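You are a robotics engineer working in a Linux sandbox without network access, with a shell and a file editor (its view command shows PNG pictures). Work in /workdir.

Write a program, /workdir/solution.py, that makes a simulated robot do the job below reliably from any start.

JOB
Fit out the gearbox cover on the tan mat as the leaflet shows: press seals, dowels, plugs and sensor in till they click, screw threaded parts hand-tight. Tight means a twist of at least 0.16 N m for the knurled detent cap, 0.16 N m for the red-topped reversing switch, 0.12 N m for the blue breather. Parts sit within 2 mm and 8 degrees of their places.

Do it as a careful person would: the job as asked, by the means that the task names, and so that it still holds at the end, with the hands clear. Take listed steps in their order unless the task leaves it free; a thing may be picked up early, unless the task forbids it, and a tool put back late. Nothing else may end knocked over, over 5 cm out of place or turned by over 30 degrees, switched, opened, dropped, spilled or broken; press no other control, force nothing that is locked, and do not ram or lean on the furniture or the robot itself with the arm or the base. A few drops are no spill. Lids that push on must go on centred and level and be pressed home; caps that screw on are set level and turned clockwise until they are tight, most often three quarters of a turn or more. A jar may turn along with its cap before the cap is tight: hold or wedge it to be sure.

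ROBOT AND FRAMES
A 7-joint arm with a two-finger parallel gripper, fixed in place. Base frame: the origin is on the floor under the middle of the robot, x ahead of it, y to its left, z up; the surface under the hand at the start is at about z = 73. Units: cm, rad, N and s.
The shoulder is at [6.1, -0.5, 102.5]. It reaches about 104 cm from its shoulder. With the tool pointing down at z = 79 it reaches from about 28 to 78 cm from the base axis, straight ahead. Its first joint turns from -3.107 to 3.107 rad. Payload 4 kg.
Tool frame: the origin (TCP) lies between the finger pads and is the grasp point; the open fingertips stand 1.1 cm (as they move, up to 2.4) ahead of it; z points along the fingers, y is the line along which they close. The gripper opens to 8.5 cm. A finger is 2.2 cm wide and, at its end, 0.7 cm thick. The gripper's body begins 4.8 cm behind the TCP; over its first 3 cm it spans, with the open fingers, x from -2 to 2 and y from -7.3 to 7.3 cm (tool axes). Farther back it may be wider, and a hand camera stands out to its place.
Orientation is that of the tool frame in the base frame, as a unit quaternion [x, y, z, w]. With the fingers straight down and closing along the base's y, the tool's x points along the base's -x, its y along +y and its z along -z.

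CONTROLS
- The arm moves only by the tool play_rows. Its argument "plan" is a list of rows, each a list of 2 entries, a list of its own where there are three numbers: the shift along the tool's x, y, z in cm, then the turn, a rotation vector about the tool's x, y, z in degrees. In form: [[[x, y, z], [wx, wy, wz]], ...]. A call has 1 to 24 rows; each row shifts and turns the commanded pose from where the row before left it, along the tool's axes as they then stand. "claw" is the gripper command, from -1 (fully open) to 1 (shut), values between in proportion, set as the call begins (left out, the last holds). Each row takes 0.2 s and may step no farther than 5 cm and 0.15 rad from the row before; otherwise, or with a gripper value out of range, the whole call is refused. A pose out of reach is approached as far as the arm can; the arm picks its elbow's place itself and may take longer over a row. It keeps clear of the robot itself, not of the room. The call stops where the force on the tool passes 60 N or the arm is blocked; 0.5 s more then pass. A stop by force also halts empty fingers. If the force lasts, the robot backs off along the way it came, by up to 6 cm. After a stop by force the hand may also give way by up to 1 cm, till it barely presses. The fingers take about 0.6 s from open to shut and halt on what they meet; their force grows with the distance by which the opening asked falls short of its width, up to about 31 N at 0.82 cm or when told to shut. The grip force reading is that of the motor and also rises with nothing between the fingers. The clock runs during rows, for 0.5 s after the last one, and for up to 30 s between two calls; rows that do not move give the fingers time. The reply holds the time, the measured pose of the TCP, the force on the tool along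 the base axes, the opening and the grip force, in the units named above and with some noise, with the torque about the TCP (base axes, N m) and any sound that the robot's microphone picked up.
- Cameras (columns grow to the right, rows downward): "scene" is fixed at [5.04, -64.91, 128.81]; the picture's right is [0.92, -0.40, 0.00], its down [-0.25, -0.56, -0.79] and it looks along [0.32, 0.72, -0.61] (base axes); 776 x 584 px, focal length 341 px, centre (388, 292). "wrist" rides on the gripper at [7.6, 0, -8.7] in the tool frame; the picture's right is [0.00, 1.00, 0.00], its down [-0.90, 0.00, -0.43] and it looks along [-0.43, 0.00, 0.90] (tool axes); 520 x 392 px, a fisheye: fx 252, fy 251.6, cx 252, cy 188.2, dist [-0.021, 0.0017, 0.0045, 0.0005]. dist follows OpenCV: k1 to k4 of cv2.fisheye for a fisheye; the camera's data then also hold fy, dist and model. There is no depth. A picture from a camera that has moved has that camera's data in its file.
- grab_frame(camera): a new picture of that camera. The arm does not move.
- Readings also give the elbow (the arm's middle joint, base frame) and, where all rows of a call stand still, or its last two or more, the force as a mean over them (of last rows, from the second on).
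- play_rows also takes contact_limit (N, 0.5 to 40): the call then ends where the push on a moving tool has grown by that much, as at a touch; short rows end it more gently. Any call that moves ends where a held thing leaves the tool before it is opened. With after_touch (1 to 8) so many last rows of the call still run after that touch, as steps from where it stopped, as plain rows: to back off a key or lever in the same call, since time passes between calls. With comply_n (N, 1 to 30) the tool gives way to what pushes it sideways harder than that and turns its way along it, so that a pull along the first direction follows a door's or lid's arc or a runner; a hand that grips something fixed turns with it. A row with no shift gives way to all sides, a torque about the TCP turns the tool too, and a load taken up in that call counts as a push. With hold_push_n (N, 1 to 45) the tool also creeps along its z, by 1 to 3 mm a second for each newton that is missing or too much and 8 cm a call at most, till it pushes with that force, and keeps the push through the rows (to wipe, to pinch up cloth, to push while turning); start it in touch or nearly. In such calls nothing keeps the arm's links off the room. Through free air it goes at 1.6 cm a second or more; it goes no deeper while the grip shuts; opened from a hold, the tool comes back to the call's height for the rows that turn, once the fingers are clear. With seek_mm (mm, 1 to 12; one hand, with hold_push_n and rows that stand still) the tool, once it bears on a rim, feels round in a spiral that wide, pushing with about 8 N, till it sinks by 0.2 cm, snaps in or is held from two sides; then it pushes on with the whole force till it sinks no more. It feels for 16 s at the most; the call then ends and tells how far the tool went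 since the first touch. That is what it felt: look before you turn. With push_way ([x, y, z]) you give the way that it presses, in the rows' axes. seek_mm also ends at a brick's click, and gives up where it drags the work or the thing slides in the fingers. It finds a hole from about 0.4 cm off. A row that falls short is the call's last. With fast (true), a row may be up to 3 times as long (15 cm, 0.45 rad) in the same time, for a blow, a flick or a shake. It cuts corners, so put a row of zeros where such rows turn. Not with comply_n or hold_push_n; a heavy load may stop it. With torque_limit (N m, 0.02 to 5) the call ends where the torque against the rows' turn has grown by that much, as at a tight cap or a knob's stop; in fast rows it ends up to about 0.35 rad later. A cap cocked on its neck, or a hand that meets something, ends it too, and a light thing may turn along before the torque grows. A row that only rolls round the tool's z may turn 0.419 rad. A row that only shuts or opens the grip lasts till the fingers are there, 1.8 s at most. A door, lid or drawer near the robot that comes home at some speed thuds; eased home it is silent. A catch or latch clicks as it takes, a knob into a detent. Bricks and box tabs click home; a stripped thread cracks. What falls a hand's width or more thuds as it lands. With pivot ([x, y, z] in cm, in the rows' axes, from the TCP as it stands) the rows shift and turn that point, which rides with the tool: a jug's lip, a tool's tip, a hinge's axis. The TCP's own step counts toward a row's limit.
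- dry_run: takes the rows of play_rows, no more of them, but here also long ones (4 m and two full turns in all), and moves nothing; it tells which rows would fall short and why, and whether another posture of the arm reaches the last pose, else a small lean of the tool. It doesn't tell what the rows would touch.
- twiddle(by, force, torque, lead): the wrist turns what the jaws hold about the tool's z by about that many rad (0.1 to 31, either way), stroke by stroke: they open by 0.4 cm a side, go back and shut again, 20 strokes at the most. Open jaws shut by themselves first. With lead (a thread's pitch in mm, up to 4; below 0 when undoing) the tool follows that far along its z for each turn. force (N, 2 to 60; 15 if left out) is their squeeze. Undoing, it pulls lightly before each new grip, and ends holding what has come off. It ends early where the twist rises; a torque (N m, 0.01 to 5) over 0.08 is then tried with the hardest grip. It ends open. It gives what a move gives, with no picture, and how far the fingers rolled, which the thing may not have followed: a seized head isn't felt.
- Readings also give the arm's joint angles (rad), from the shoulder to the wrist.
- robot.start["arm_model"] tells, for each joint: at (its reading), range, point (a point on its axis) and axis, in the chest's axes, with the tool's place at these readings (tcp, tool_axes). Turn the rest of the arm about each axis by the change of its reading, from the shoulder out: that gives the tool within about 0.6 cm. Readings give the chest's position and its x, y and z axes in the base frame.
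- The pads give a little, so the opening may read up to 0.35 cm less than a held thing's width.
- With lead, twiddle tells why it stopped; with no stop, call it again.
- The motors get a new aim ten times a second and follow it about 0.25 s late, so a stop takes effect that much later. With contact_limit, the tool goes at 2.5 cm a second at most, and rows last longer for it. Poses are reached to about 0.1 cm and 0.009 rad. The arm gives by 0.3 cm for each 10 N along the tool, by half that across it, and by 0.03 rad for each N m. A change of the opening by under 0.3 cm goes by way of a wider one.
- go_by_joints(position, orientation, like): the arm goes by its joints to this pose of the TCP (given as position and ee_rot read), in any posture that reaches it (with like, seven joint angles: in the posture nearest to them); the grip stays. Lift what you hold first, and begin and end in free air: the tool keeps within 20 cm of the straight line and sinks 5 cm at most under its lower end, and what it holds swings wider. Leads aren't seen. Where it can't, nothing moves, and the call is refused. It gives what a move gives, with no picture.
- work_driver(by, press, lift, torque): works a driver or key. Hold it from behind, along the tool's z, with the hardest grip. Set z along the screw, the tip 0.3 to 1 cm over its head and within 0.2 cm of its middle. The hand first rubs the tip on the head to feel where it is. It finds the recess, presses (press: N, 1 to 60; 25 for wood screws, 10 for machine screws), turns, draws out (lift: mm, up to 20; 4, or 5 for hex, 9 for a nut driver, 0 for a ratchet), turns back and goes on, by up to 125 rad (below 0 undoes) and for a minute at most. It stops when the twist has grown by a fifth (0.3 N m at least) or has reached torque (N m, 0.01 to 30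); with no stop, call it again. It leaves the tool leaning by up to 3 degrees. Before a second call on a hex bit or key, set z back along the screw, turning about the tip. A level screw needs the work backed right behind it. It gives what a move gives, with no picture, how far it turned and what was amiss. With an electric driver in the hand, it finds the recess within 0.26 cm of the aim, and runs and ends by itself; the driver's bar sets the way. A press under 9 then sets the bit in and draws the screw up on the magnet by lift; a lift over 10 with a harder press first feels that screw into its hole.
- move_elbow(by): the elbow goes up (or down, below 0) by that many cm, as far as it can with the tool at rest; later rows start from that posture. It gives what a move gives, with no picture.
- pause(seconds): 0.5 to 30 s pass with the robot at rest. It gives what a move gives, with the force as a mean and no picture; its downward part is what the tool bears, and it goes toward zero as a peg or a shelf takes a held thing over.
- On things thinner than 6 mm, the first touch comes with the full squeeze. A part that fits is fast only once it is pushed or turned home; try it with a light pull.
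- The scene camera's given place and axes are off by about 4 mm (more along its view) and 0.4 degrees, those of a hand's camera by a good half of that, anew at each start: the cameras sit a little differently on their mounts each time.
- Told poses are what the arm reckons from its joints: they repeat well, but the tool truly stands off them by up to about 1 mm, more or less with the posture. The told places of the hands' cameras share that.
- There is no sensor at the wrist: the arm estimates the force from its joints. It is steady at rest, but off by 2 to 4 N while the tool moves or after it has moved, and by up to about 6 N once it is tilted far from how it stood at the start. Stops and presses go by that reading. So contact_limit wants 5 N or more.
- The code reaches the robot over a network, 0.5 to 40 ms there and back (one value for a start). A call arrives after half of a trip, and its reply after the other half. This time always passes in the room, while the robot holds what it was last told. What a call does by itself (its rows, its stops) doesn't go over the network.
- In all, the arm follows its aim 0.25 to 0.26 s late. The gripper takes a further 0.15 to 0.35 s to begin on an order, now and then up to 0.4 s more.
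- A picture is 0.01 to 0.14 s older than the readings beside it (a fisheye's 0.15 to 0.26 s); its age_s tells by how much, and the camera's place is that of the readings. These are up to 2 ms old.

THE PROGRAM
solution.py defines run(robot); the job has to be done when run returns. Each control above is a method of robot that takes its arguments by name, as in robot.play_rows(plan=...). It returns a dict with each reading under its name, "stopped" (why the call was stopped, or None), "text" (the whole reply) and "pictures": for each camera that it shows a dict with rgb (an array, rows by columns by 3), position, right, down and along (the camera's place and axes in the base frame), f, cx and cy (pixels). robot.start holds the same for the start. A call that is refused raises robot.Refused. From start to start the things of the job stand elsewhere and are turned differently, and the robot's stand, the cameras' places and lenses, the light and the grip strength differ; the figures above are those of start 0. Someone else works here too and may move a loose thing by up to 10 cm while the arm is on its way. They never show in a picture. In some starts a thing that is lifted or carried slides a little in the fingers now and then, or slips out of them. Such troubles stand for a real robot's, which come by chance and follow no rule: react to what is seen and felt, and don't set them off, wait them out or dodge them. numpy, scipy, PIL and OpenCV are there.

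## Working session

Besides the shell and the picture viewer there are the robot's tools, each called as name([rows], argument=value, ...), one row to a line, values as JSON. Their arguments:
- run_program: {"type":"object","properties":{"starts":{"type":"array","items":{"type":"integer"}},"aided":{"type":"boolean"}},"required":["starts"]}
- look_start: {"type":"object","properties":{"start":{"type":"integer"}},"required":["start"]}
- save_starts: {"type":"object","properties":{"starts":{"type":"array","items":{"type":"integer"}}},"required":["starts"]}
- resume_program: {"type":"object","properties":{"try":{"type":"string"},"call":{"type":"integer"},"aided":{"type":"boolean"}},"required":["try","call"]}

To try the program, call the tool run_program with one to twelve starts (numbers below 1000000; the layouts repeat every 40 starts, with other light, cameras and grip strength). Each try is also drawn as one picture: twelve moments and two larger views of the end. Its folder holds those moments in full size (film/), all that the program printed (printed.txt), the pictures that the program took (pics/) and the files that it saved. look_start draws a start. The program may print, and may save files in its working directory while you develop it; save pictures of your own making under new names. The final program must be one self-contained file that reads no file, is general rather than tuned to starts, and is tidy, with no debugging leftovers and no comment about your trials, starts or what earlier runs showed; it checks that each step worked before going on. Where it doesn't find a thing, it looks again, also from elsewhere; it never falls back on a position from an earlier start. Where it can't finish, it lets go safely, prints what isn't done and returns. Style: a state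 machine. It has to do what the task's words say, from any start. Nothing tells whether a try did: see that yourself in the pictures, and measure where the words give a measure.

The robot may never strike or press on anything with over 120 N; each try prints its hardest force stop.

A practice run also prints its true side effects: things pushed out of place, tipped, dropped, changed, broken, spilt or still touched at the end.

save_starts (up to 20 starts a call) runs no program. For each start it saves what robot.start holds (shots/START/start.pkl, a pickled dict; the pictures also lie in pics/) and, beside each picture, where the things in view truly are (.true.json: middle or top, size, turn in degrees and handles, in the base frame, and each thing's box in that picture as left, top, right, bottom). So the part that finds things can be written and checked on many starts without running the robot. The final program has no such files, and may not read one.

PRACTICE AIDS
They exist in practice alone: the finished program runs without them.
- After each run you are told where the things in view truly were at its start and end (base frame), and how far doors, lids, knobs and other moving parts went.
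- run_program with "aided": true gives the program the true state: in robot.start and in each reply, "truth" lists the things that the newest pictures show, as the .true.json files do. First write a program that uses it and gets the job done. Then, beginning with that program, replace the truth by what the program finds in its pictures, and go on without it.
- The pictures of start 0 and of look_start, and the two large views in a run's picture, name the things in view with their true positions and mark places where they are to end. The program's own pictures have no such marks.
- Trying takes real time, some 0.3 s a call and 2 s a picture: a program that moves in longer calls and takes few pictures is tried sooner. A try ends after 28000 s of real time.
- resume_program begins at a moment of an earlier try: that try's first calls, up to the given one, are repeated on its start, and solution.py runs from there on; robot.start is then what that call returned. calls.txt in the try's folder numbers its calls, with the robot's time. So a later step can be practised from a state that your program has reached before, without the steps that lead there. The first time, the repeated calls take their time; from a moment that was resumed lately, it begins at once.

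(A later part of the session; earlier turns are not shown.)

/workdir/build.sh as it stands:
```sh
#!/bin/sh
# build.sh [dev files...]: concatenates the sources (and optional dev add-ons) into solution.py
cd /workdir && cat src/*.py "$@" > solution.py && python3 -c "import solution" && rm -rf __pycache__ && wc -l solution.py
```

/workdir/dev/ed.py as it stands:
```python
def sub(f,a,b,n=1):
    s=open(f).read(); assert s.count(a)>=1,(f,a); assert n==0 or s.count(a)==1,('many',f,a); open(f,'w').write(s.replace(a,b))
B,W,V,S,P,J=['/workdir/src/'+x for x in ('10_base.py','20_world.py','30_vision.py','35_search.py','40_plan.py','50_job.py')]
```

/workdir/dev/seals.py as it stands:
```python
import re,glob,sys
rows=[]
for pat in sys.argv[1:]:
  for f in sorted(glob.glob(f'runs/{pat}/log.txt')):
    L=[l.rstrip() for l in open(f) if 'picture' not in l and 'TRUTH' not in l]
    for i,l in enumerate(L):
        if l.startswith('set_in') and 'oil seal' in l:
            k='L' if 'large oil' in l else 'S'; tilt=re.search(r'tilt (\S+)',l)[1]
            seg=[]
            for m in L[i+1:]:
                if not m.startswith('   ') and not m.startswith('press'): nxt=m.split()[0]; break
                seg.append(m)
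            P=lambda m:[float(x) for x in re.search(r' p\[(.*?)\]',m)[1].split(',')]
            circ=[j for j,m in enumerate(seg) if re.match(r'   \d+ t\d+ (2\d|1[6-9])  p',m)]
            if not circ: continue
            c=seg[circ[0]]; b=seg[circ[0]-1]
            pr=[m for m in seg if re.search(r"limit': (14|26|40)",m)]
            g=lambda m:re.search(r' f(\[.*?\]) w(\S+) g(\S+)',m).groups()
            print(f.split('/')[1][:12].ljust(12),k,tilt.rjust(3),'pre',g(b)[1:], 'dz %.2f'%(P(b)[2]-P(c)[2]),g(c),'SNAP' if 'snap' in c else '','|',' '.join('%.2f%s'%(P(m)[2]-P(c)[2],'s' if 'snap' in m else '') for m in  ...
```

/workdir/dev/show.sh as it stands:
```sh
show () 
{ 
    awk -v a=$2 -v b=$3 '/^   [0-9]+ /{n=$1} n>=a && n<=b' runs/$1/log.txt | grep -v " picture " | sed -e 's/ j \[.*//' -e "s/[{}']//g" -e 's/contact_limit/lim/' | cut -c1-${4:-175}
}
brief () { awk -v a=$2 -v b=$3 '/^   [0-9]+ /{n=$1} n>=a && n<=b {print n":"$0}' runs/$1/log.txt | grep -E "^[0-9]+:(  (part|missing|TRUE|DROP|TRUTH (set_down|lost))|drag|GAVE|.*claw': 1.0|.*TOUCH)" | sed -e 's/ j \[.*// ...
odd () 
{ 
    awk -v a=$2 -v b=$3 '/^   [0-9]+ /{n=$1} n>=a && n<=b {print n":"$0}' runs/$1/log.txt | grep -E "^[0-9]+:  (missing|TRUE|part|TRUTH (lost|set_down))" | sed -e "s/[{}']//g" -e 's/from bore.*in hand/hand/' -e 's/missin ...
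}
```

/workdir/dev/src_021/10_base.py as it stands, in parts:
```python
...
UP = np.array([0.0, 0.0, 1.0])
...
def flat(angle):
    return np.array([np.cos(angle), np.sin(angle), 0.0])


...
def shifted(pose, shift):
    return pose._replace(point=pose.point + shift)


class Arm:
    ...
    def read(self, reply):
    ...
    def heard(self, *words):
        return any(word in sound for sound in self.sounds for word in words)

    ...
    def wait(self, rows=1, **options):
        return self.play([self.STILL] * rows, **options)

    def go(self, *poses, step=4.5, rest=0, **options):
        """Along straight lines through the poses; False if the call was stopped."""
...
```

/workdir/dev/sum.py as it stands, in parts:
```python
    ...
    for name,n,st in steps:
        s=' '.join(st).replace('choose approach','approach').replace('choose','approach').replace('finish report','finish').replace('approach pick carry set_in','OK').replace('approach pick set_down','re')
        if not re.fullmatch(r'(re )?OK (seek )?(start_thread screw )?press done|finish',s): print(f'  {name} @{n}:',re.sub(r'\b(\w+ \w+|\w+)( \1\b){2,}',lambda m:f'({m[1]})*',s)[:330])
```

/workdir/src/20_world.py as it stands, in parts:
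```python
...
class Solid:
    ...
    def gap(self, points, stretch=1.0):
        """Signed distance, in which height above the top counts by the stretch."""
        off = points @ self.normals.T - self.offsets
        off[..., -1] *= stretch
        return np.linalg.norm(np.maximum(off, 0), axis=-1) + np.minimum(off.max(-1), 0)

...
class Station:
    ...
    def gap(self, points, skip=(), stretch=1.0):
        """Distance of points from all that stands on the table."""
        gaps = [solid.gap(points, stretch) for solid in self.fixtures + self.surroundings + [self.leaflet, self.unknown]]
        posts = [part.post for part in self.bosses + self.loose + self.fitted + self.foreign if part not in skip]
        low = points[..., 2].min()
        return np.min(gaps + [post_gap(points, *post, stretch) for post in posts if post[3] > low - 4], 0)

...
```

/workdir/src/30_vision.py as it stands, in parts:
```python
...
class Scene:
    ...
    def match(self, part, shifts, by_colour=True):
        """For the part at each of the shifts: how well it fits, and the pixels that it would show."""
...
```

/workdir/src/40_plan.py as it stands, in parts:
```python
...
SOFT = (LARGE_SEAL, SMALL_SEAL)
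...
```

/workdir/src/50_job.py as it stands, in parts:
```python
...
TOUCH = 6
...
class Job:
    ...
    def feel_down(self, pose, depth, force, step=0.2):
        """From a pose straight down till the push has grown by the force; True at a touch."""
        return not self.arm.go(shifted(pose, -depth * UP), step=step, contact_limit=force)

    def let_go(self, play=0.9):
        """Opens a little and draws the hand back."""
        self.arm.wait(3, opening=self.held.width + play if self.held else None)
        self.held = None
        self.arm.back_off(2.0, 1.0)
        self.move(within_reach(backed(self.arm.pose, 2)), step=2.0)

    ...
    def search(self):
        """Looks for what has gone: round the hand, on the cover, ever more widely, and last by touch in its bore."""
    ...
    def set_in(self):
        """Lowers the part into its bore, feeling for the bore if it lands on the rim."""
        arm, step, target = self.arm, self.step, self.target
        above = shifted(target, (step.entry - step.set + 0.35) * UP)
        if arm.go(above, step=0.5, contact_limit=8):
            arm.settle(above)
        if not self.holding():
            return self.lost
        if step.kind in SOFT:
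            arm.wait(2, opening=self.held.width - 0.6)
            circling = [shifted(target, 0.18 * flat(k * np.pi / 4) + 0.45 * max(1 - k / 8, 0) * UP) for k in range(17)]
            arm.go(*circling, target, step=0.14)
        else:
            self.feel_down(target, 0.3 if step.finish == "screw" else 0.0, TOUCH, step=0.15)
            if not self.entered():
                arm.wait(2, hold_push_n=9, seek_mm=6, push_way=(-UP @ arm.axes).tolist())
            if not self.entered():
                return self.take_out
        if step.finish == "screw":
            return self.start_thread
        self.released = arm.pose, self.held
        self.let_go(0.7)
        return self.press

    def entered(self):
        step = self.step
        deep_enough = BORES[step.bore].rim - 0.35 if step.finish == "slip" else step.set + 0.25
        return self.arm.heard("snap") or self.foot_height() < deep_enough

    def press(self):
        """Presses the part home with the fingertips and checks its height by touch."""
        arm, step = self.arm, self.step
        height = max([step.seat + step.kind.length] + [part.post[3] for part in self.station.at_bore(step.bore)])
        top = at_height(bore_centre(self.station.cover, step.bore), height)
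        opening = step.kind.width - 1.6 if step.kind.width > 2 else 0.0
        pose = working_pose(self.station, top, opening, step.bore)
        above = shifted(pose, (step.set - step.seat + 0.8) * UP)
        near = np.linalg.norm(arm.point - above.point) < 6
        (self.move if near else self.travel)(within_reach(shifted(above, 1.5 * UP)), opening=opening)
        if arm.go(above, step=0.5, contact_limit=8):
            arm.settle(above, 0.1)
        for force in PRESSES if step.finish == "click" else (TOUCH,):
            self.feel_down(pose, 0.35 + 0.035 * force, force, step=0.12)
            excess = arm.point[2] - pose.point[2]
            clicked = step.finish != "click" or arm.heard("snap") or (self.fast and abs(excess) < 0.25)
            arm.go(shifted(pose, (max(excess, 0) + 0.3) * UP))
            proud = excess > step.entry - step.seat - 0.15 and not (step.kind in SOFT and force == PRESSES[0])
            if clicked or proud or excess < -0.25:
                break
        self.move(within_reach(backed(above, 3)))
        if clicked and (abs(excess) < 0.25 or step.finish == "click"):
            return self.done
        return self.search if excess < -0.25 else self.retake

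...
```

run_program(starts=[206,211,212,215,216,217,220,221,223,224,225,226], aided=false)

```text
start 206: the program ran to its end; ended at 934 s after 383 calls; force stops 0; side effects: none; picture: runs/022_start206/film.png
truly, at the start (base frame, cm): large ball bearing middle [33.1, 35.6, 73.8], turned -73.0 degrees; small ball bearing middle [56.8, 9.3, 73.7], turned -14.0 degrees; detent plunger middle [68.6, 3.4, 74.9], turned 26.0 degrees; green detent spring middle [51.0, 18.1, 74.3], turned -88.0 degrees; large oil seal middle [40.9, 45.3, 73.6], turned -134.0 degrees; small oil seal middle [67.1, -3.4, 73.6], turned 81.0 degrees; hollow dowel middle [47.8, 43.5, 74.1], turned -5.0 degrees; hollow dowel middle [53.3, 13.3, 74.1], turned 6.0 degrees; yellow port plug middle [50.0, 36.9, 73.8], turned -163.0 degrees; yellow port plug middle [44.6, 25.1, 73.8], turned -164.0 degrees; yellow port plug middle [59.1, 3.0, 73.8], turned 157.0 degrees; knurled detent cap middle [46.1, 49.9, 74.3], turned 139.0 degrees; black speed sensor middle [85.4, 2.7, 75.2], turned 17.0 degrees; red-topped reversing switch middle [94.3, 9.1, 74.6], turned -15.0 degrees; blue breather middle [75.8, -12.2, 74.7], turned 107.0 degrees; gearbox cover leaflet middle [76.9, 41.6, 86.3], turned -46.0 degrees
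truly, at the end (base frame, cm): large ball bearing middle [59.1, 29.1, 77.0], turned -98.0 degrees; small ball bearing middle [66.5, 26.3, 76.9], turned 28.0 degrees; large oil seal middle [59.1, 29.1, 77.5], turned -139.0 degrees; small oil seal middle [66.5, 26.3, 77.5], turned 63.0 degrees; hollow dowel middle [78.3, 17.9, 77.3], turned -40.0 degrees; hollow dowel middle [52.1, 27.6, 77.3], turned 22.0 degrees; yellow port plug middle [56.0, 23.5, 77.3], turned -178.0 degrees; yellow port plug middle [65.3, 31.7, 77.3], turned -134.0 degrees; yellow port plug middle [60.2, 20.4, 77.3], turned 144.0 degrees; knurled detent cap middle [72.0, 23.0, 79.2], turned 108.0 degrees; black speed sensor middle [65.9, 18.4, 78.6], turned -45.0 degrees; red-topped reversing switch middle [69.4, 11.2, 78.4], turned 16.0 degrees; blue breather middle [73.0, 16.7, 78.8], turned 124.0 degrees; gearbox cover leaflet middle [76.9, 41.6, 86.3], turned -46.0 degrees
All parts are fitted.

start 211: the program ran to its end; ended at 1007 s after 407 calls; force stops 0; side effects: none; picture: runs/022_start211/film.png
truly, at the start (base frame, cm): large ball bearing middle [27.8, 39.8, 73.8], turned -19.0 degrees; small ball bearing middle [39.9, 15.9, 73.7], turned 44.0 degrees; detent plunger middle [56.2, 12.5, 74.9], turned 168.0 degrees; green detent spring middle [27.4, 27.0, 74.3], turned 41.0 degrees; large oil seal middle [36.8, 44.6, 73.6], turned -147.0 degrees; small oil seal middle [64.6, 4.7, 73.6], turned 39.0 degrees; hollow dowel middle [30.1, 25.0, 74.1], turned 16.0 degrees; hollow dowel middle [33.6, 19.6, 74.1], turned -12.0 degrees; yellow port plug middle [15.7, 33.6, 73.8], turned 28.0 degrees; yellow port plug middle [20.3, 42.0, 73.8], turned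 54.0 degrees; yellow port plug middle [31.4, 15.9, 73.8], turned 47.0 degrees; knurled detent cap middle [23.3, 32.0, 74.3], turned 0.0 degrees; black speed sensor middle [42.0, 9.9, 75.2], turned 31.0 degrees; red-topped reversing switch middle [54.6, -6.5, 74.6], turned -25.0 degrees; blue breather middle [48.3, 5.5, 74.7], turned -97.0 degrees; gearbox cover leaflet middle [62.2, 41.6, 86.3], turned -45.0 degrees
truly, at the end (base frame, cm): large ball bearing middle [41.4, 32.6, 77.0], turned -38.0 degrees; small ball bearing middle [48.8, 29.8, 76.9], turned 9.0 degrees; large oil seal middle [41.4, 32.7, 77.5], turned 154.0 degrees; small oil seal middle [48.8, 29.8, 77.5], turned 68.0 degrees; hollow dowel middle [34.5, 31.2, 77.3], turned 16.0 degrees; hollow dowel middle [60.6, 21.4, 77.3], turned -31.0 degrees; yellow port plug middle [42.6, 23.9, 77.3], turned -158.0 degrees; yellow port plug middle [38.3, 27.0, 77.3], turned 25.0 degrees; yellow port plug middle [47.7, 35.2, 77.3], turned 84.0 degrees; knurled detent cap middle [54.3, 26.6, 79.2], turned -36.0 degrees; black speed sensor middle [48.2, 21.9, 78.6], turned -45.0 degrees; red-topped reversing switch middle [51.8, 14.7, 78.4], turned 25.0 degrees; blue breather middle [55.3, 20.2, 78.8], turned -80.0 degrees; gearbox cover leaflet middle [62.2, 41.6, 86.3], turned -45.0 degrees
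All parts are fitted.

start 212: the program ran to its end; ended at 993 s after 406 calls; force stops 0; side effects: none; picture: runs/022_start212/film.png
truly, at the start (base frame, cm): large ball bearing middle [51.7, 42.1, 73.8], turned 6.0 degrees; small ball bearing middle [46.8, -1.9, 73.7], turned -121.0 degrees; detent plunger middle [54.3, -15.8, 74.9], turned -16.0 degrees; green detent spring middle [51.0, 16.1, 74.3], turned 45.0 degrees; large oil seal middle [50.8, 32.3, 73.6], turned -180.0 degrees; small oil seal middle [80.4, -17.2, 73.6], turned 83.0 degrees; hollow dowel middle [48.6, 3.3, 74.1], turned -172.0 degrees; hollow dowel middle [68.5, 27.9, 74.1], turned 110.0 degrees; yellow port plug middle [76.5, 42.5, 73.8], turned 2.0 degrees; yellow port plug middle [49.0, 10.7, 73.8], turned 166.0 degrees; yellow port plug middle [43.9, -8.0, 73.8], turned 38.0 degrees; knurled detent cap middle [65.5, 34.0, 74.3], turned -142.0 degrees; black speed sensor middle [70.9, -21.6, 75.2], turned -56.0 degrees; red-topped reversing switch middle [65.4, -18.6, 74.6], turned -85.0 degrees; blue breather middle [49.2, -9.7, 74.7], turned 99.0 degrees; gearbox cover leaflet middle [83.6, 10.0, 86.3], turned -90.0 degrees
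truly, at the end (base frame, cm): large ball bearing middle [62.4, 18.8, 77.0], turned -21.0 degrees; large oil seal middle [62.4, 18.8, 77.5], turned 163.0 degrees; small oil seal middle [65.6, 11.6, 77.5], turned -39.0 degrees; hollow dowel middle [56.4, 22.7, 77.3], turned -147.0 degrees; hollow dowel middle [68.0, -2.7, 77.3], turned 35.0 degrees; yellow port plug middle [57.0, 11.8, 77.3], turned -57.0 degrees; yellow port plug middle [68.6, 16.2, 77.3], turned 166.0 degrees; yellow port plug middle [56.2, 17.0, 77.3], turned 67.0 degrees; knurled detent cap middle [67.2, 5.4, 79.2], turned -160.0 degrees; black speed sensor middle [59.6, 6.4, 78.6], turned -90.0 degrees; red-topped reversing switch middle [57.0, -1.2, 78.4], turned -56.0 degrees; blue breather middle [63.4, 0.2, 78.8], turned 116.0 degrees; gearbox cover leaflet middle [83.6, 10.0, 86.3], turned -90.0 degrees
All parts are fitted.

start 215: the program ran to its end; ended at 911 s after 376 calls; force stops 0; side effects: none; picture: runs/022_start215/film.png
truly, at the start (base frame, cm): large ball bearing middle [32.3, 43.7, 73.8], turned 105.0 degrees; small ball bearing middle [53.7, 3.7, 73.7], turned 109.0 degrees; detent plunger middle [79.8, -3.9, 74.9], turned 20.0 degrees; green detent spring middle [35.7, 38.2, 74.3], turned -39.0 degrees; large oil seal middle [53.2, 56.8, 73.6], turned 126.0 degrees; small oil seal middle [81.9, 6.9, 73.6], turned 99.0 degrees; hollow dowel middle [48.0, 38.8, 74.1], turned -14.0 degrees; hollow dowel middle [59.5, -9.4, 74.1], turned -34.0 degrees; yellow port plug middle [31.0, 30.9, 73.8], turned 37.0 degrees; yellow port plug middle [34.4, 11.2, 73.8], turned -116.0 degrees; yellow port plug middle [28.4, 19.4, 73.8], turned 121.0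 degrees; knurled detent cap middle [26.6, 36.6, 74.3], turned -7.0 degrees; black speed sensor middle [72.5, 2.1, 75.2], turned 53.0 degrees; red-topped reversing switch middle [63.6, -6.1, 74.6], turned -175.0 degrees; blue breather middle [41.8, 6.4, 74.7], turned -176.0 degrees; gearbox cover leaflet middle [71.7, 34.1, 86.3], turned -45.0 degrees
truly, at the end (base frame, cm): large ball bearing middle [48.5, 25.6, 77.0], turned 60.0 degrees; small ball bearing middle [55.8, 22.7, 76.9], turned 99.0 degrees; large oil seal middle [48.5, 25.6, 77.5], turned 94.0 degrees; small oil seal middle [55.9, 22.8, 77.5], turned 85.0 degrees; hollow dowel middle [67.7, 14.3, 77.3], turned -69.0 degrees; hollow dowel middle [41.5, 24.1, 77.3], turned 9.0 degrees; yellow port plug middle [49.6, 16.8, 77.3], turned -21.0 degrees; yellow port plug middle [54.7, 28.1, 77.3], turned -78.0 degrees; yellow port plug middle [45.4, 19.9, 77.3], turned 108.0 degrees; knurled detent cap middle [61.4, 19.5, 79.2], turned -45.0 degrees; black speed sensor middle [55.3, 14.8, 78.6], turned -45.0 degrees; red-topped reversing switch middle [58.8, 7.6, 78.4], turned -168.0 degrees; blue breather middle [62.4, 13.1, 78.8], turned -168.0 degrees; gearbox cover leaflet middle [71.7, 34.1, 86.3], turned -45.0 degrees
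All parts are fitted.

start 216: the program ran to its end; ended at 932 s after 375 calls; force stops 0; side effects: none; picture: runs/022_start216/film.png
truly, at the start (base frame, cm): large ball bearing middle [34.8, 58.0, 73.8], turned -19.0 degrees; small ball bearing middle [78.7, 15.3, 73.7], turned -30.0 degrees; detent plunger middle [45.8, 12.3, 74.9], turned 105.0 degrees; green detent spring middle [44.7, 17.7, 74.3], turned 97.0 degrees; large oil seal middle [20.5, 51.4, 73.6], turned 39.0 degrees; small oil seal middle [53.6, 5.2, 73.6], turned -24.0 degrees; hollow dowel middle [31.4, 40.9, 74.1], turned 54.0 degrees; hollow dowel middle [32.7, 24.2, 74.1], turned -30.0 degrees; yellow port plug middle [39.0, 22.6, 73.8], turned -82.0 degrees; yellow port plug middle [24.0, 39.2, 73.8], turned -171.0 degrees; yellow port plug middle [35.7, 16.9, 73.8], turned 107.0 degrees; knurled detent cap middle [28.4, 33.3, 74.3], turned -136.0 degrees; black speed sensor middle [69.7, 0.1, 75.2], turned -83.0 degrees; red-topped reversing switch middle [70.3, 7.9, 74.6], turned 57.0 degrees; blue breather middle [74.6, 11.7, 74.7], turned -65.0 degrees; bronze planet bush middle [8.5, 50.9, 74.2], turned 170.0 degrees
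truly, at the end (base frame, cm): large ball bearing middle [45.0, 36.2, 77.0], turned -30.0 degrees; small ball bearing middle [52.4, 33.3, 76.9], turned -10.0 degrees; large oil seal middle [45.0, 36.2, 77.5], turned 6.0 degrees; small oil seal middle [52.3, 33.4, 77.5], turned -24.0 degrees; hollow dowel middle [64.2, 25.0, 77.3], turned 14.0 degrees; hollow dowel middle [38.0, 34.7, 77.3], turned -29.0 degrees; yellow port plug middle [51.2, 38.7, 77.3], turned -46.0 degrees; yellow port plug middle [46.1, 27.4, 77.3], turned 113.0 degrees; yellow port plug middle [41.9, 30.5, 77.3], turned 119.0 degrees; knurled detent cap middle [57.8, 30.1, 79.2], turned -158.0 degrees; black speed sensor middle [51.8, 25.5, 78.6], turned -46.0 degrees; red-topped reversing switch middle [55.3, 18.2, 78.4], turned 87.0 degrees; blue breather middle [58.8, 23.7, 78.8], turned -46.0 degrees; gearbox cover leaflet middle [64.0, 46.9, 86.3], turned -43.0 degrees
All parts are fitted.

start 217: the program ran to its end; ended at 865 s after 350 calls; force stops 0; side effects: none; picture: runs/022_start217/film.png
truly, at the start (base frame, cm): large ball bearing middle [36.6, 49.4, 73.8], turned 90.0 degrees; small ball bearing middle [74.5, 4.3, 73.7], turned 76.0 degrees; detent plunger middle [41.2, 19.3, 74.9], turned -157.0 degrees; green detent spring middle [38.2, 23.6, 74.3], turned -21.0 degrees; large oil seal middle [39.7, 61.8, 73.6], turned 46.0 degrees; small oil seal middle [66.0, -0.3, 73.6], turned 65.0 degrees; hollow dowel middle [27.8, 39.0, 74.1], turned -97.0 degrees; hollow dowel middle [52.8, 15.6, 74.1], turned -44.0 degrees; yellow port plug middle [39.5, 28.0, 73.8], turned 136.0 degrees; yellow port plug middle [41.0, 39.1, 73.8], turned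 -164.0 degrees; yellow port plug middle [27.1, 49.0, 73.8], turned 162.0 degrees; knurled detent cap middle [33.5, 41.8, 74.3], turned 159.0 degrees; black speed sensor middle [54.6, 10.0, 75.2], turned -11.0 degrees; red-topped reversing switch middle [50.2, 19.3, 74.6], turned 167.0 degrees; blue breather middle [62.8, 9.6, 74.7], turned 72.0 degrees; bronze planet bush middle [15.6, 50.9, 74.2], turned 170.0 degrees
truly, at the end (base frame, cm): large ball bearing middle [52.0, 36.2, 77.0], turned 71.0 degrees; small ball bearing middle [59.4, 33.4, 76.9], turned 100.0 degrees; large oil seal middle [52.1, 36.2, 77.5], turned 23.0 degrees; small oil seal middle [59.4, 33.4, 77.5], turned 78.0 degrees; hollow dowel middle [71.3, 25.0, 77.3], turned -136.0 degrees; hollow dowel middle [45.0, 34.7, 77.3], turned -18.0 degrees; yellow port plug middle [58.3, 38.7, 77.3], turned 165.0 degrees; yellow port plug middle [53.2, 27.4, 77.3], turned 60.0 degrees; yellow port plug middle [48.9, 30.5, 77.3], turned 132.0 degrees; knurled detent cap middle [64.9, 30.1, 79.2], turned 139.0 degrees; black speed sensor middle [58.8, 25.5, 78.6], turned -46.0 degrees; red-topped reversing switch middle [62.4, 18.2, 78.4], turned -155.0 degrees; blue breather middle [65.9, 23.7, 78.8], turned 88.0 degrees; gearbox cover leaflet middle [71.7, 45.5, 86.3], turned -45.0 degrees
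All parts are fitted.

start 220: the program ran to its end; ended at 1240 s after 505 calls; force stops 0; side effects: none; picture: runs/022_start220/film.png
truly, at the start (base frame, cm): large ball bearing middle [29.7, 34.0, 73.8], turned -134.0 degrees; small ball bearing middle [56.2, 6.9, 73.7], turned 73.0 degrees; detent plunger middle [33.6, 21.7, 74.9], turned -78.0 degrees; green detent spring middle [61.7, -1.2, 74.3], turned 165.0 degrees; large oil seal middle [42.2, 61.3, 73.6], turned 46.0 degrees; small oil seal middle [68.7, -0.9, 73.6], turned -47.0 degrees; hollow dowel middle [63.2, 9.6, 74.1], turned -179.0 degrees; yellow port plug middle [24.0, 42.1, 73.8], turned 97.0 degrees; yellow port plug middle [42.2, 48.0, 73.8], turned 44.0 degrees; yellow port plug middle [43.5, 16.4, 73.8], turned 30.0 degrees; knurled detent cap middle [18.8, 38.2, 74.3], turned 34.0 degrees; black speed sensor middle [72.5, 4.3, 75.2], turned 115.0 degrees; red-topped reversing switch middle [83.3, 15.8, 74.6], turned 102.0 degrees; blue breather middle [51.2, 11.1, 74.7], turned -49.0 degrees; bronze planet bush middle [12.0, 47.4, 74.2], turned 170.0 degrees; planet gear middle [21.6, 55.5, 74.2], turned 42.0 degrees
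truly, at the end (base frame, cm): large ball bearing middle [48.5, 32.6, 77.0], turned -152.0 degrees; small ball bearing middle [55.9, 29.8, 76.9], turned 95.0 degrees; large oil seal middle [48.5, 32.7, 77.5], turned 27.0 degrees; small oil seal middle [55.9, 29.8, 77.5], turned -65.0 degrees; hollow dowel middle [41.5, 31.2, 77.3], turned -114.0 degrees; hollow dowel middle [67.7, 21.4, 77.3], turned -124.0 degrees; yellow port plug middle [49.6, 23.9, 77.3], turned 29.0 degrees; yellow port plug middle [45.4, 27.0, 77.3], turned 29.0 degrees; yellow port plug middle [54.7, 35.2, 77.3], turned 43.0 degrees; knurled detent cap middle [61.4, 26.6, 79.2], turned -12.0 degrees; black speed sensor middle [55.3, 21.9, 78.6], turned -45.0 degrees; red-topped reversing switch middle [58.8, 14.7, 78.4], turned 21.0 degrees; blue breather middle [62.4, 20.2, 78.8], turned -37.0 degrees; gearbox cover leaflet middle [71.4, 39.9, 86.3], turned -45.0 degrees
Not done: small oil seal (small): it was not found.

start 221: the program ran to its end; ended at 931 s after 389 calls; force stops 0; side effects: none; picture: runs/022_start221/film.png
truly, at the start (base frame, cm): large ball bearing middle [40.6, 49.2, 73.8], turned -58.0 degrees; small ball bearing middle [52.6, -15.3, 73.7], turned 54.0 degrees; detent plunger middle [46.5, 3.3, 74.9], turned -1.0 degrees; green detent spring middle [51.5, 36.9, 74.3], turned 37.0 degrees; large oil seal middle [68.4, 45.5, 73.6], turned -130.0 degrees; small oil seal middle [41.0, 20.9, 73.6], turned -44.0 degrees; hollow dowel middle [63.9, 38.5, 74.1], turned -128.0 degrees; hollow dowel middle [40.9, -4.1, 74.1], turned 83.0 degrees; yellow port plug middle [39.5, 29.6, 73.8], turned 163.0 degrees; yellow port plug middle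 [40.4, 37.3, 73.8], turned -117.0 degrees; yellow port plug middle [51.3, 50.4, 73.8], turned 147.0 degrees; knurled detent cap middle [56.5, 37.2, 74.3], turned -108.0 degrees; black speed sensor middle [70.2, -14.2, 75.2], turned 80.0 degrees; red-topped reversing switch middle [42.3, 9.5, 74.6], turned 54.0 degrees; blue breather middle [36.4, 9.5, 74.7], turned 163.0 degrees; gearbox cover leaflet middle [78.6, 18.5, 86.3], turned -90.0 degrees
truly, at the end (base frame, cm): large ball bearing middle [57.4, 23.8, 77.0], turned -89.0 degrees; small ball bearing middle [60.6, 16.6, 76.9], turned 91.0 degrees; large oil seal middle [57.4, 23.8, 77.5], turned -144.0 degrees; small oil seal middle [60.6, 16.6, 77.5], turned -58.0 degrees; hollow dowel middle [51.4, 27.7, 77.3], turned -134.0 degrees; hollow dowel middle [63.0, 2.3, 77.3], turned 98.0 degrees; yellow port plug middle [63.6, 21.2, 77.3], turned 143.0 degrees; yellow port plug middle [51.2, 22.0, 77.3], turned -137.0 degrees; yellow port plug middle [52.0, 16.8, 77.3], turned 40.0 degrees; knurled detent cap middle [62.2, 10.4, 79.2], turned -129.0 degrees; black speed sensor middle [54.6, 11.4, 78.6], turned -90.0 degrees; red-topped reversing switch middle [52.0, 3.8, 78.4], turned 71.0 degrees; blue breather middle [58.4, 5.2, 78.8], turned 153.0 degrees; gearbox cover leaflet middle [78.6, 18.5, 86.3], turned -90.0 degrees
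All parts are fitted.

start 223: the program ran to its end; ended at 992 s after 408 calls; force stops 0; side effects: none; picture: runs/022_start223/film.png
truly, at the start (base frame, cm): large ball bearing middle [50.9, 67.3, 73.8], turned 43.0 degrees; small ball bearing middle [35.3, 32.5, 73.7], turned 129.0 degrees; detent plunger middle [44.5, 29.5, 74.9], turned 101.0 degrees; green detent spring middle [58.5, 12.7, 74.3], turned -103.0 degrees; large oil seal middle [41.9, 50.7, 73.6], turned -168.0 degrees; small oil seal middle [72.3, 9.3, 73.6], turned 0.0 degrees; hollow dowel middle [45.4, 23.7, 74.1], turned 114.0 degrees; hollow dowel middle [51.3, 22.1, 74.1], turned -144.0 degrees; yellow port plug middle [35.1, 42.8, 73.8], turned -154.0 degrees; yellow port plug middle [24.9, 41.1, 73.8], turned 67.0 degrees; yellow port plug middle [16.8, 45.3, 73.8], turned 163.0 degrees; knurled detent cap middle [33.6, 54.5, 74.3], turned -169.0 degrees; black speed sensor middle [79.4, 14.1, 75.2], turned 125.0 degrees; red-topped reversing switch middle [51.1, 15.6, 74.6], turned 21.0 degrees; blue breather middle [83.5, 22.2, 74.7], turned 66.0 degrees; bronze planet bush middle [12.0, 54.4, 74.2], turned 170.0 degrees
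truly, at the end (base frame, cm): large ball bearing middle [48.5, 39.7, 77.0], turned 61.0 degrees; small ball bearing middle [55.8, 36.9, 76.9], turned 116.0 degrees; large oil seal middle [48.5, 39.7, 77.5], turned -179.0 degrees; small oil seal middle [55.9, 36.9, 77.5], turned -3.0 degrees; hollow dowel middle [41.5, 38.3, 77.3], turned 127.0 degrees; hollow dowel middle [67.7, 28.5, 77.3], turned -163.0 degrees; yellow port plug middle [49.6, 31.0, 77.3], turned 139.0 degrees; yellow port plug middle [54.7, 42.3, 77.3], turned 72.0 degrees; yellow port plug middle [45.4, 34.1, 77.3], turned 127.0 degrees; knurled detent cap middle [61.4, 33.7, 79.2], turned 166.0 degrees; black speed sensor middle [55.3, 29.0, 78.6], turned -45.0 degrees; red-topped reversing switch middle [58.8, 21.8, 78.4], turned 29.0 degrees; blue breather middle [62.4, 27.3, 78.8], turned 66.0 degrees; gearbox cover leaflet middle [71.6, 47.9, 86.3], turned -45.0 degrees
All parts are fitted.

start 224: the program ran to its end; ended at 929 s after 381 calls; force stops 0; side effects: none; picture: runs/022_start224/film.png
truly, at the start (base frame, cm): large ball bearing middle [26.5, 28.5, 73.8], turned -21.0 degrees; small ball bearing middle [54.3, -3.5, 73.7], turned 101.0 degrees; detent plunger middle [39.8, 7.6, 74.9], turned 86.0 degrees; green detent spring middle [55.6, 3.8, 74.3], turned 124.0 degrees; large oil seal middle [38.0, 36.2, 73.6], turned -60.0 degrees; small oil seal middle [66.3, -14.8, 73.6], turned -136.0 degrees; hollow dowel middle [40.2, 42.5, 74.1], turned -178.0 degrees; hollow dowel middle [43.5, 12.6, 74.1], turned 87.0 degrees; yellow port plug middle [45.1, 46.4, 73.8], turned -36.0 degrees; yellow port plug middle [33.8, 14.0, 73.8], turned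 -40.0 degrees; yellow port plug middle [35.6, 19.1, 73.8], turned -36.0 degrees; knurled detent cap middle [32.5, 25.4, 74.3], turned -42.0 degrees; black speed sensor middle [79.9, 6.4, 75.2], turned -1.0 degrees; red-topped reversing switch middle [89.6, 15.2, 74.6], turned -15.0 degrees; blue breather middle [79.8, -3.6, 74.7], turned 131.0 degrees; gearbox cover leaflet middle [69.7, 34.3, 86.3], turned -45.0 degrees
truly, at the end (base frame, cm): large ball bearing middle [48.5, 25.5, 77.0], turned 1.0 degrees; small ball bearing middle [55.9, 22.8, 76.9], turned 129.0 degrees; large oil seal middle [48.5, 25.6, 77.5], turned -72.0 degrees; small oil seal middle [55.9, 22.8, 77.5], turned 124.0 degrees; hollow dowel middle [67.7, 14.3, 77.3], turned 144.0 degrees; hollow dowel middle [41.5, 24.1, 77.3], turned 102.0 degrees; yellow port plug middle [49.6, 16.8, 77.3], turned -169.0 degrees; yellow port plug middle [45.4, 19.9, 77.3], turned -40.0 degrees; yellow port plug middle [54.7, 28.1, 77.3], turned -10.0 degrees; knurled detent cap middle [61.4, 19.5, 79.2], turned -63.0 degrees; black speed sensor middle [55.3, 14.8, 78.6], turned -45.0 degrees; red-topped reversing switch middle [58.8, 7.6, 78.4], turned -105.0 degrees; blue breather middle [62.4, 13.1, 78.8], turned 152.0 degrees; gearbox cover leaflet middle [69.7, 34.3, 86.3], turned -45.0 degrees
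All parts are fitted.

start 225: the program ran to its end; ended at 890 s after 362 calls; force stops 0; side effects: none; picture: runs/022_start225/film.png
truly, at the start (base frame, cm): large ball bearing middle [19.7, 47.2, 73.8], turned 47.0 degrees; small ball bearing middle [46.3, 8.0, 73.7], turned 103.0 degrees; detent plunger middle [55.2, 2.7, 74.9], turned 93.0 degrees; green detent spring middle [40.8, 43.9, 74.3], turned -44.0 degrees; large oil seal middle [31.6, 46.7, 73.6], turned 41.0 degrees; small oil seal middle [63.3, -3.8, 73.6], turned 53.0 degrees; hollow dowel middle [24.2, 40.9, 74.1], turned 73.0 degrees; hollow dowel middle [65.8, 4.9, 74.1], turned -169.0 degrees; yellow port plug middle [32.4, 24.2, 73.8], turned -145.0 degrees; yellow port plug middle [18.0, 33.5, 73.8], turned -96.0 degrees; yellow port plug middle [39.3, 14.6, 73.8], turned 48.0 degrees; knurled detent cap middle [36.9, 61.0, 74.3], turned -8.0 degrees; black speed sensor middle [52.9, -2.9, 75.2], turned 148.0 degrees; red-topped reversing switch middle [70.6, 12.0, 74.6], turned 96.0 degrees; blue breather middle [71.3, 4.0, 74.7], turned 127.0 degrees; bronze planet bush middle [5.0, 47.4, 74.2], turned 170.0 degrees
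truly, at the end (base frame, cm): large ball bearing middle [41.4, 32.7, 77.0], turned 17.0 degrees; small ball bearing middle [48.8, 29.8, 76.9], turned 128.0 degrees; large oil seal middle [41.4, 32.7, 77.5], turned 24.0 degrees; small oil seal middle [48.8, 29.8, 77.5], turned -27.0 degrees; hollow dowel middle [34.5, 31.2, 77.3], turned 59.0 degrees; hollow dowel middle [60.6, 21.4, 77.3], turned -147.0 degrees; yellow port plug middle [47.7, 35.2, 77.3], turned -117.0 degrees; yellow port plug middle [42.6, 23.9, 77.3], turned -178.0 degrees; yellow port plug middle [38.3, 27.0, 77.3], turned 64.0 degrees; knurled detent cap middle [54.3, 26.6, 79.2], turned -38.0 degrees; black speed sensor middle [48.2, 21.9, 78.6], turned -45.0 degrees; red-topped reversing switch middle [51.8, 14.7, 78.4], turned 143.0 degrees; blue breather middle [55.3, 20.2, 78.8], turned 151.0 degrees; gearbox cover leaflet middle [64.7, 39.8, 86.3], turned -45.0 degrees
All parts are fitted.

start 226: the program ran to its end; ended at 1013 s after 427 calls; force stops 0; side effects: none; picture: runs/022_start226/film.png
truly, at the start (base frame, cm): large ball bearing middle [49.0, 66.6, 73.8], turned 150.0 degrees; small ball bearing middle [42.4, 27.0, 73.7], turned -74.0 degrees; detent plunger middle [64.1, 5.1, 74.9], turned 128.0 degrees; green detent spring middle [65.2, 20.8, 74.3], turned 17.0 degrees; large oil seal middle [38.3, 59.0, 73.6], turned 1.0 degrees; small oil seal middle [71.9, 11.3, 73.6], turned -47.0 degrees; hollow dowel middle [44.4, 32.5, 74.1], turned 122.0 degrees; hollow dowel middle [62.9, 17.3, 74.1], turned 157.0 degrees; yellow port plug middle [33.0, 41.9, 73.8], turned -149.0 degrees; yellow port plug middle [25.3, 50.3, 73.8], turned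 37.0 degrees; yellow port plug middle [53.7, 20.9, 73.8], turned -56.0 degrees; knurled detent cap middle [34.4, 49.0, 74.3], turned -35.0 degrees; black speed sensor middle [49.2, 30.9, 75.2], turned -74.0 degrees; red-topped reversing switch middle [88.8, 25.5, 74.6], turned 119.0 degrees; blue breather middle [64.8, 12.9, 74.7], turned -123.0 degrees
truly, at the end (base frame, cm): large ball bearing middle [52.0, 43.3, 77.0], turned 119.0 degrees; small ball bearing middle [59.4, 40.5, 76.9], turned -73.0 degrees; large oil seal middle [52.1, 43.3, 77.5], turned -15.0 degrees; small oil seal middle [59.4, 40.4, 77.5], turned -35.0 degrees; hollow dowel middle [45.1, 41.8, 77.3], turned 129.0 degrees; hollow dowel middle [71.2, 32.0, 77.3], turned 173.0 degrees; yellow port plug middle [48.9, 37.6, 77.3], turned -165.0 degrees; yellow port plug middle [53.2, 34.5, 77.3], turned -41.0 degrees; yellow port plug middle [58.3, 45.8, 77.3], turned -8.0 degrees; knurled detent cap middle [64.9, 37.2, 79.2], turned -64.0 degrees; black speed sensor middle [58.8, 32.5, 78.6], turned -45.0 degrees; red-topped reversing switch middle [62.4, 25.3, 78.4], turned 151.0 degrees; blue breather middle [65.9, 30.8, 78.8], turned -104.0 degrees; gearbox cover leaflet middle [74.7, 51.1, 86.3], turned -44.0 degrees
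All parts are fitted.
```

```bash
cd /workdir && export OMP_NUM_THREADS=1 && python dev/sum.py 'runs/022_*' | grep -v '^== .*survey$'; python dev/seals.py '022_*' | sed -e "s/[()']//g" | cut -c5-120; . dev/show.sh; awk '/^pick small oil/{f=1} f&&/^next_step/{exit} f' runs/022_start220/log.txt | grep -v -e picture -e "claw': -1.0" | sed -e 's/ j \[.*//' -e "s/[{}']//g" -e 's/contact_limit/lim/' | cut -c1-170 | head -90
```

```text
  yellow port plug/port 3 @334: approach pick carry lost search approach inspect re inspect OK press done
  knurled detent cap/detent @156: approach search OK start_thread screw press done
  small oil seal/small @80: OK press retake take_out lost search press search <GAVE UP it was not found>
  large oil seal/large @60: re approach search approach inspect OK press done
  large ball bearing/large @24: re approach search OK press done
  green detent spring/detent @155: approach search OK press done
start206 L  -0 pre 5.15, 1.4 dz 0.69 [2, 0, 2], 5.29, 5.2  | 0.57s done
start206 S   0 pre 3.96, 1.3 dz 0.80 [1, 0, 1], 4.0, 1.1  | 0.58s done
start211 L  -0 pre 5.21, 1.4 dz 0.63 [2, 0, 4], 5.47, 8.7  | 0.41s done
start211 S   0 pre 3.95, 1.3 dz 0.67 [0, 3, 2], 4.14, 5.0  | 0.48s done
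start212 L  -0 pre 5.15, 1.2 dz 0.93 [-1, -1, 1], 5.33, 4.7  | 0.71s done
start212 S   0 pre 4.0, 1.5 dz 0.65 [0, 1, 4], 4.07, 5.1  | 0.59s done
start215 L   0 pre 5.11, 1.7 dz 0.84 [0, 1, 0], 5.21, 4.0  | 0.65s done
start215 S  -0 pre 3.95, 1.3 dz 0.31 [1, -2, 7], 4.2, 8.3  | 0.04s done
start216 L  -0 pre 5.13, 0.6 dz 0.76 [1, 1, 3], 5.32, 6.4  | 0.66s done
start216 S  -0 pre 3.95, 1.5 dz 0.87 [2, 2, 2], 4.03, 3.4  | 0.57s done
start217 L  -0 pre 5.14, 0.4 dz 0.19 [1, 1, 10], 5.32, 10.4  | 0.02s done
start217 S   0 pre 3.95, 1.5 dz 0.80 [2, -1, 0], 3.95, 1.5  | 0.64s done
start220 L   3 pre 5.15, 0.9 dz 0.29 [-2, 0, 12], 5.38, 10.2  | 0.08s done
start220 S   0 pre 3.94, 0.0 dz 0.44 [-2, -1, 8], 4.02, 4.0  | 0.79 0.77 retake
start221 L   0 pre 5.2, 1.2 dz 0.88 [-2, 1, 0], 5.28, 3.1  | 0.72s done
start221 S   0 pre 4.04, 1.6 dz 0.61 [-1, -1, 4], 4.2, 7.0  | 0.33s done
start223 L   0 pre 5.13, 1.3 dz 0.48 [-2, 0, 8], 5.37, 12.1  | 0.25s done
start223 S  -0 pre 3.92, 0.0 dz 0.43 [-4, -3, 8], 3.96, 1.4 SNAP | 0.12 done
start224 L   0 pre 5.12, 1.2 dz 0.57 [0, 2, 5], 5.35, 8.7  | 0.37s done
start224 S  -0 pre 3.92, 0.3 dz 0.38 [-1, 1, 9], 3.95, 2.5  | 0.79 0.08s done
start225 L  -0 pre 5.16, 1.6 dz 0.38 [1, -1, 10], 5.43, 10.6  | 0.30s done
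start225 S   0 pre 4.0, 1.5 dz 0.41 [0, -1, 6], 4.24, 11.1  | 0.27s done
start226 L   0 pre 5.11, 1.8 dz 0.88 [-2, 1, 2], 5.15, 1.2  | 0.75s done
start226 S  -0 pre 3.92, 1.4 dz 0.41 [0, 0, 6], 4.21, 13.4  | 0.07s done
pick small oil seal/small sw 30 tilt -0
  part [68.69 -0.85 73.  ] axis [-0. -0.  1.] q 1.97 grip cost 0.11 w 4.5 open 6.0 tilt 0
   83 t161 1 claw: -0.41 p[68.74, -0.83, 79.57] f[-1, 1, 2] w6.08 g0.0 
   84 t162 1  p[68.73, -0.83, 77.82] f[0, 0, 0] w6.08 g0.1 
   85 t163 5 lim: 10 p[68.58, -0.84, 75.49] f[0, 1, 4] w6.08 g0.1 
   86 t164 1  p[68.72, -0.84, 75.59] f[0, 2, 2] w6.08 g0.0 
   87 t166 3 claw: 0.25 p[68.74, -0.81, 75.73] f[1, 3, 5] w3.35 g4.0 
   88 t167 4  p[68.71, -0.9, 78.58] f[1, 2, 0] w3.35 g4.3 
carry small oil seal/small sw 30 tilt -0
   89 t171 18  p[55.97, 30.0, 82.8] f[1, 2, 1] w3.35 g4.1 
set_in small oil seal/small sw -15 tilt 0
   90 t173 5 lim: 8 p[55.9, 29.81, 80.71] f[0, 1, 3] w3.35 g4.3 
   91 t174 1  p[55.88, 29.93, 80.71] f[0, 0, 2] w3.35 g4.1 
   92 t175 2 claw: 0.08 p[55.88, 29.92, 80.71] f[0, 0, 2] w3.94 g0.0 
   93 t180 22  p[55.98, 29.97, 80.27] f[-2, -1, 8] w4.02 g4.0 
   94 t182 3 claw: -0.22 p[55.98, 29.97, 80.24] f[0, 2, 2] w5.26 g0.1 
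   95 t183 2  p[56.0, 29.94, 81.85] f[-1, 1, 0] w5.26 g0.1 
   96 t184 2  p[55.91, 29.96, 83.84] f[0, 1, 0] w5.26 g0.0 
press small oil seal/small sw -15 tilt 0
   97 t185 3 claw: 0.32 p[55.86, 29.82, 82.81] f[0, 1, 1] w2.89 g0.2 
   98 t186 3 lim: 8 p[55.9, 29.9, 81.37] f[0, 1, 2] w2.89 g0.0 
   99 t189 16 lim: 14 p[55.93, 29.84, 81.06] f[0, 2, 3] w2.89 g0.5 stopped in row 13: TOUCH
   100 t190 1  p[55.79, 30.01, 81.32] f[0, 0, 0] w2.89 g0.0 
   101 t194 19 lim: 26 p[56.07, 29.66, 81.04] f[-2, 2, 3] w2.77 g0.1 stopped in row 18: TOUCH
   102 t195 1  p[55.96, 29.94, 81.18] f[0, 1, 0] w2.92 g0.0 
   103 t196 1  p[55.84, 29.79, 84.32] f[1, 1, 2] w2.92 g0.1 
retake small oil seal/small sw -0 tilt -0
   104 t197 3 claw: -0.29 p[55.97, 30.0, 83.24] f[1, 0, 3] w5.54 g0.1 
   105 t199 8 lim: 8 p[56.02, 30.02, 80.28] f[0, 1, 3] w5.54 g0.0 
   106 t201 3 claw: 0.25 p[56.16, 29.78, 80.56] f[0, -1, 4] w3.28 g1.2 
take_out small oil seal/small sw -15 tilt 0
   107 t203 6 lim: 15 p[56.02, 30.03, 82.65] f[0, 1, -1] w3.2 g0.0 
lost small oil seal/small sw -15 tilt 1
   108 t204 5  p[56.0, 30.01, 82.6] f[0, 0, 0] w3.2 g0.1 
   109 t205 1  p[55.99, 30.0, 85.63] f[1, 0, 0] w3.2 g0.1 
search small oil seal/small sw -15 tilt 0
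  missing [small oil seal] odd []
press small oil seal/small sw 0 tilt 12
   156 t330 2 claw: 0.32 p[55.84, 29.88, 82.78] f[0, 2, 1] w2.92 g0.1 
   157 t331 3 lim: 8 p[55.84, 29.88, 81.29] f[0, 0, 3] w2.92 g0.1 
   158 t334 15 lim: 14 p[55.9, 29.86, 81.07] f[0, -1, 3] w2.96 g0.8 stopped in row 11: TOUCH
   159 t334 1  p[55.86, 29.87, 81.3] f[0, 0, 0] w2.92 g0.1 
   160 t338 19 lim: 26 p[56.01, 29.81, 80.79] f[0, 1, 5] w3.08 g0.8 stopped in row 18: TOUCH
   161 t340 1  p[55.71, 30.0, 81.13] f[1, 2, 2] w2.61 g0.0 
   162 t345 21 lim: 40 p[55.61, 30.62, 80.13] f[-7, 3, 29] w3.35 g9.2 
   163 t346 1  p[55.94, 29.91, 80.28] f[-1, -1, 7] w3.08 g0.1 heard: snap | stopped in row 1: the held thing left the tool; the commanded pose is now the measured one
   164 t348 1  p[55.79, 29.97, 84.21] f[0, 0, 1] w2.92 g0.0 
search small oil seal/small sw 0 tilt 0
   197 t425 6  p[42.81, 19.9, 104.01] f[-1, 2, 0] w8.5 g0.0 
   198 t428 go_by_joints  p[42.81, 19.86, 104.03] f[1, 0, 2] w8.5 g0.1 
GAVE UP it was not found
  missing [] odd []
```

```bash
cd /workdir && head -3 runs/022_start220/calls.txt | cut -c1-200; sed -n 91,94p runs/022_start220/calls.txt | cut -c1-250; cat > /tmp/a.py <<'E'
import re,glob
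for f in sorted(glob.glob('runs/019_*/log.txt')+glob.glob('runs/02[12]_*/log.txt')):
    L=[l.rstrip() for l in open(f)]; C=open(f.replace('log.txt','calls.txt')).read().split('\n')
    T={}
    for c in C:
        m=re.match(r'\s*(\d+)\D+?([\d.]+)',c)
        if m: T[int(m[1])]=float(m[2])
    for i,l in enumerate(L):
        if re.search(r" 2 \{'claw': (0.08|-0.2)\}",l):
            n=int(l.split()[0]); g=lambda m:re.search(r' w(\S+) g(\S+)',m).groups()
            if '0.08' in l: print(f[5:17],g(L[i-1]),g(l),round(T[n]-T[n-1],2),'DROP' if float(g(l)[1])<0.35 else '')
E
python /tmp/a.py | sed -e "s/[()']//g"
```

```text
1 2.5 s play_rows
2 9.4 s go_by_joints
3 11.1 s play_rows
91 173.7 s play_rows
92 175.1 s play_rows
93 180.0 s play_rows
94 182.0 s play_rows
019_start124 3.55, 2.6 4.01, 2.1 1.4 
019_start133 3.52, 3.2 3.96, 2.0 1.2 
019_start134 3.49, 4.3 3.9, 1.1 1.3 
019_start138 3.4, 4.1 3.96, 1.2 1.1 
019_start139 3.51, 3.2 3.97, 1.5 1.3 
019_start142 3.56, 3.0 3.77, 0.0 1.4 DROP
019_start149 3.56, 3.2 5.4, 0.0 1.7 DROP
019_start151 3.48, 3.3 3.92, 1.1 1.3 
019_start152 3.57, 3.1 3.99, 1.0 1.4 
019_start154 3.53, 3.5 3.96, 1.2 1.1 
019_start155 3.51, 3.2 3.97, 1.4 1.1 
019_start156 3.6, 2.8 3.81, 0.1 1.4 DROP
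021_start200 3.43, 4.4 3.94, 1.1 1.3 
021_start201 3.53, 3.3 3.95, 1.0 0.9 
021_start202 3.37, 4.5 3.96, 0.3 1.3 DROP
021_start202 3.4, 4.1 3.96, 0.0 1.3 DROP
021_start203 3.48, 4.0 4.0, 2.1 1.3 
021_start205 3.6, 3.5 3.87, 0.0 1.0 DROP
021_start206 3.31, 4.4 3.96, 1.4 1.3 
021_start207 3.44, 4.1 3.96, 0.9 1.4 
021_start208 3.47, 3.9 3.91, 1.5 1.3 
021_start209 3.56, 3.5 4.0, 1.7 1.5 Traceback (most recent call last):
  File "/tmp/a.py", line 11, in <module>
    if '0.08' in l: print(f[5:17],g(L[i-1]),g(l),round(T[n]-T[n-1],2),'DROP' if float(g(l)[1])<0.35 else '')
                                  ~^^^^^^^^
  File "/tmp/a.py", line 10, in <lambda>
    n=int(l.split()[0]); g=lambda m:re.search(r' w(\S+) g(\S+)',m).groups()
                                    ^^^^^^^^^^^^^^^^^^^^^^^^^^^^^^^^^^^^^
AttributeError: 'NoneType' object has no attribute 'groups'
```

```bash
cd /workdir && cat > /tmp/e.py <<'E'
exec(open('/workdir/dev/ed.py').read())
sub(J,'''        if step.kind in SOFT:
            arm.wait(2, opening=self.held.width - 0.6)
            circling = [shifted(target, 0.18 * flat(k * np.pi / 4) + 0.45 * max(1 - k / 8, 0) * UP) for k in range(17)]
            arm.go(*circling, target, step=0.14)
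        else:
            self.feel_down(target, 0.3 if step.finish == "screw" else 0.0, TOUCH, step=0.15)
            if not self.entered():
                arm.wait(2, hold_push_n=9, seek_mm=6, push_way=(-UP @ arm.axes).tolist())
            if not self.entered():
                return self.take_out
        if step.finish == "screw":
            return self.start_thread
        self.released = arm.pose, self.held
        self.let_go(0.7)
        return self.press
''','''        if step.kind in SOFT:
            return self.work_on
        self.feel_down(target, 0.3 if step.finish == "screw" else 0.0, TOUCH, step=0.15)
        if not self.entered():
            arm.wait(2, hold_push_n=9, seek_mm=6, push_way=(-UP @ arm.axes).tolist())
        if not self.entered():
            return self.take_out
        if step.finish == "screw":
            return self.start_thread
        self.released = arm.pose, self.held
        self.let_go(0.7)
        return self.press

    def work_on(self):
        """Rests a seal on its bearing, lets it come nearly round and works it down in small circles."""
        arm, target = self.arm, self.target
        arm.go(shifted(target, 0.45 * UP))
        arm.wait(2, opening=self.held.width - 0.6)
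        circling = [shifted(target, 0.18 * flat(k * np.pi / 4) + 0.45 * max(1 - k / 8, 0) * UP) for k in range(17)]
        arm.go(*circling, target, step=0.14)
        self.let_go(0.7)
        return self.press
''')
sub(J,'''            clicked = step.finish != "click" or arm.heard("snap") or (self.fast and abs(excess) < 0.25)
            arm.go(shifted(pose, (max(excess, 0) + 0.3) * UP))
''','''            arm.go(shifted(pose, (max(excess, 0) + 0.3) * UP))
            clicked = step.finish != "click" or arm.heard("snap") or (self.fast and abs(excess) < 0.25)
''')
sub(W,'''        gaps = [solid.gap(points, stretch) for solid in self.fixtures + self.surroundings + [self.leaflet, self.unknown]]
''','''        solids = self.fixtures + self.surroundings + [self.leaflet, self.unknown]
        gaps = [solid.gap(points, stretch) for solid in solids]
''')
sub('/workdir/dev/seals.py',"if l.startswith('set_in') and","if l.startswith(('set_in','work_on')) and")
sub('/workdir/dev/sum.py',"s=' '.join(st)","s=' '.join(st).replace(' work_on','')")
E
python /tmp/e.py && ./build.sh dev/trace.py; . dev/show.sh; grep -l "pick carry lost" /dev/null; for r in 211 226; do python dev/sum.py "runs/022_start$r"; done; brief 022_start211 334 400 | head -20
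```

```text
1999 solution.py
== 022_start211 find_cover survey
  yellow port plug/port 3 @334: approach pick carry lost search approach inspect re inspect OK press done
== 022_start226 find_cover survey
  green detent spring/detent @155: approach search OK press done
336:  part [15.59 33.6  73.  ] axis [0. 0. 1.] q 1.65 grip cost 0.00 w 2.96 open 4.5 tilt 0
341:   341 t858 3 claw: 1.0 p[15.62, 33.68, 76.28] f[0, 1, -1] w3.0 g24.7 
361:  odd [(yellow port , [23.9, 30.9, 74.3], [-0.47, 0.68, 0.56], 3164, 1797)]
365:  odd [(yellow port , [23.8, 30.9, 74.3], [-0.5, 0.66, 0.56], 1450, 2052)]
369:  part [24.24 30.4  73.82] axis [-0.5   0.66  0.56] q 1.16 grip cost 2.20 w 2.983565686104818 open 4.5 tilt 0
373:   373 t929 3 claw: 1.0 p[23.6, 31.2, 75.81] f[1, 0, -1] w3.0 g23.8 
386:  odd []
390:  part [30.51 45.54 73.  ] axis [0. 0. 1.] q 2.19 grip cost 0.00 w 2.96 open 4.5 tilt 0
394:   394 t986 3 claw: 1.0 p[30.5, 45.56, 76.3] f[0, 1, 0] w2.96 g24.2 
```

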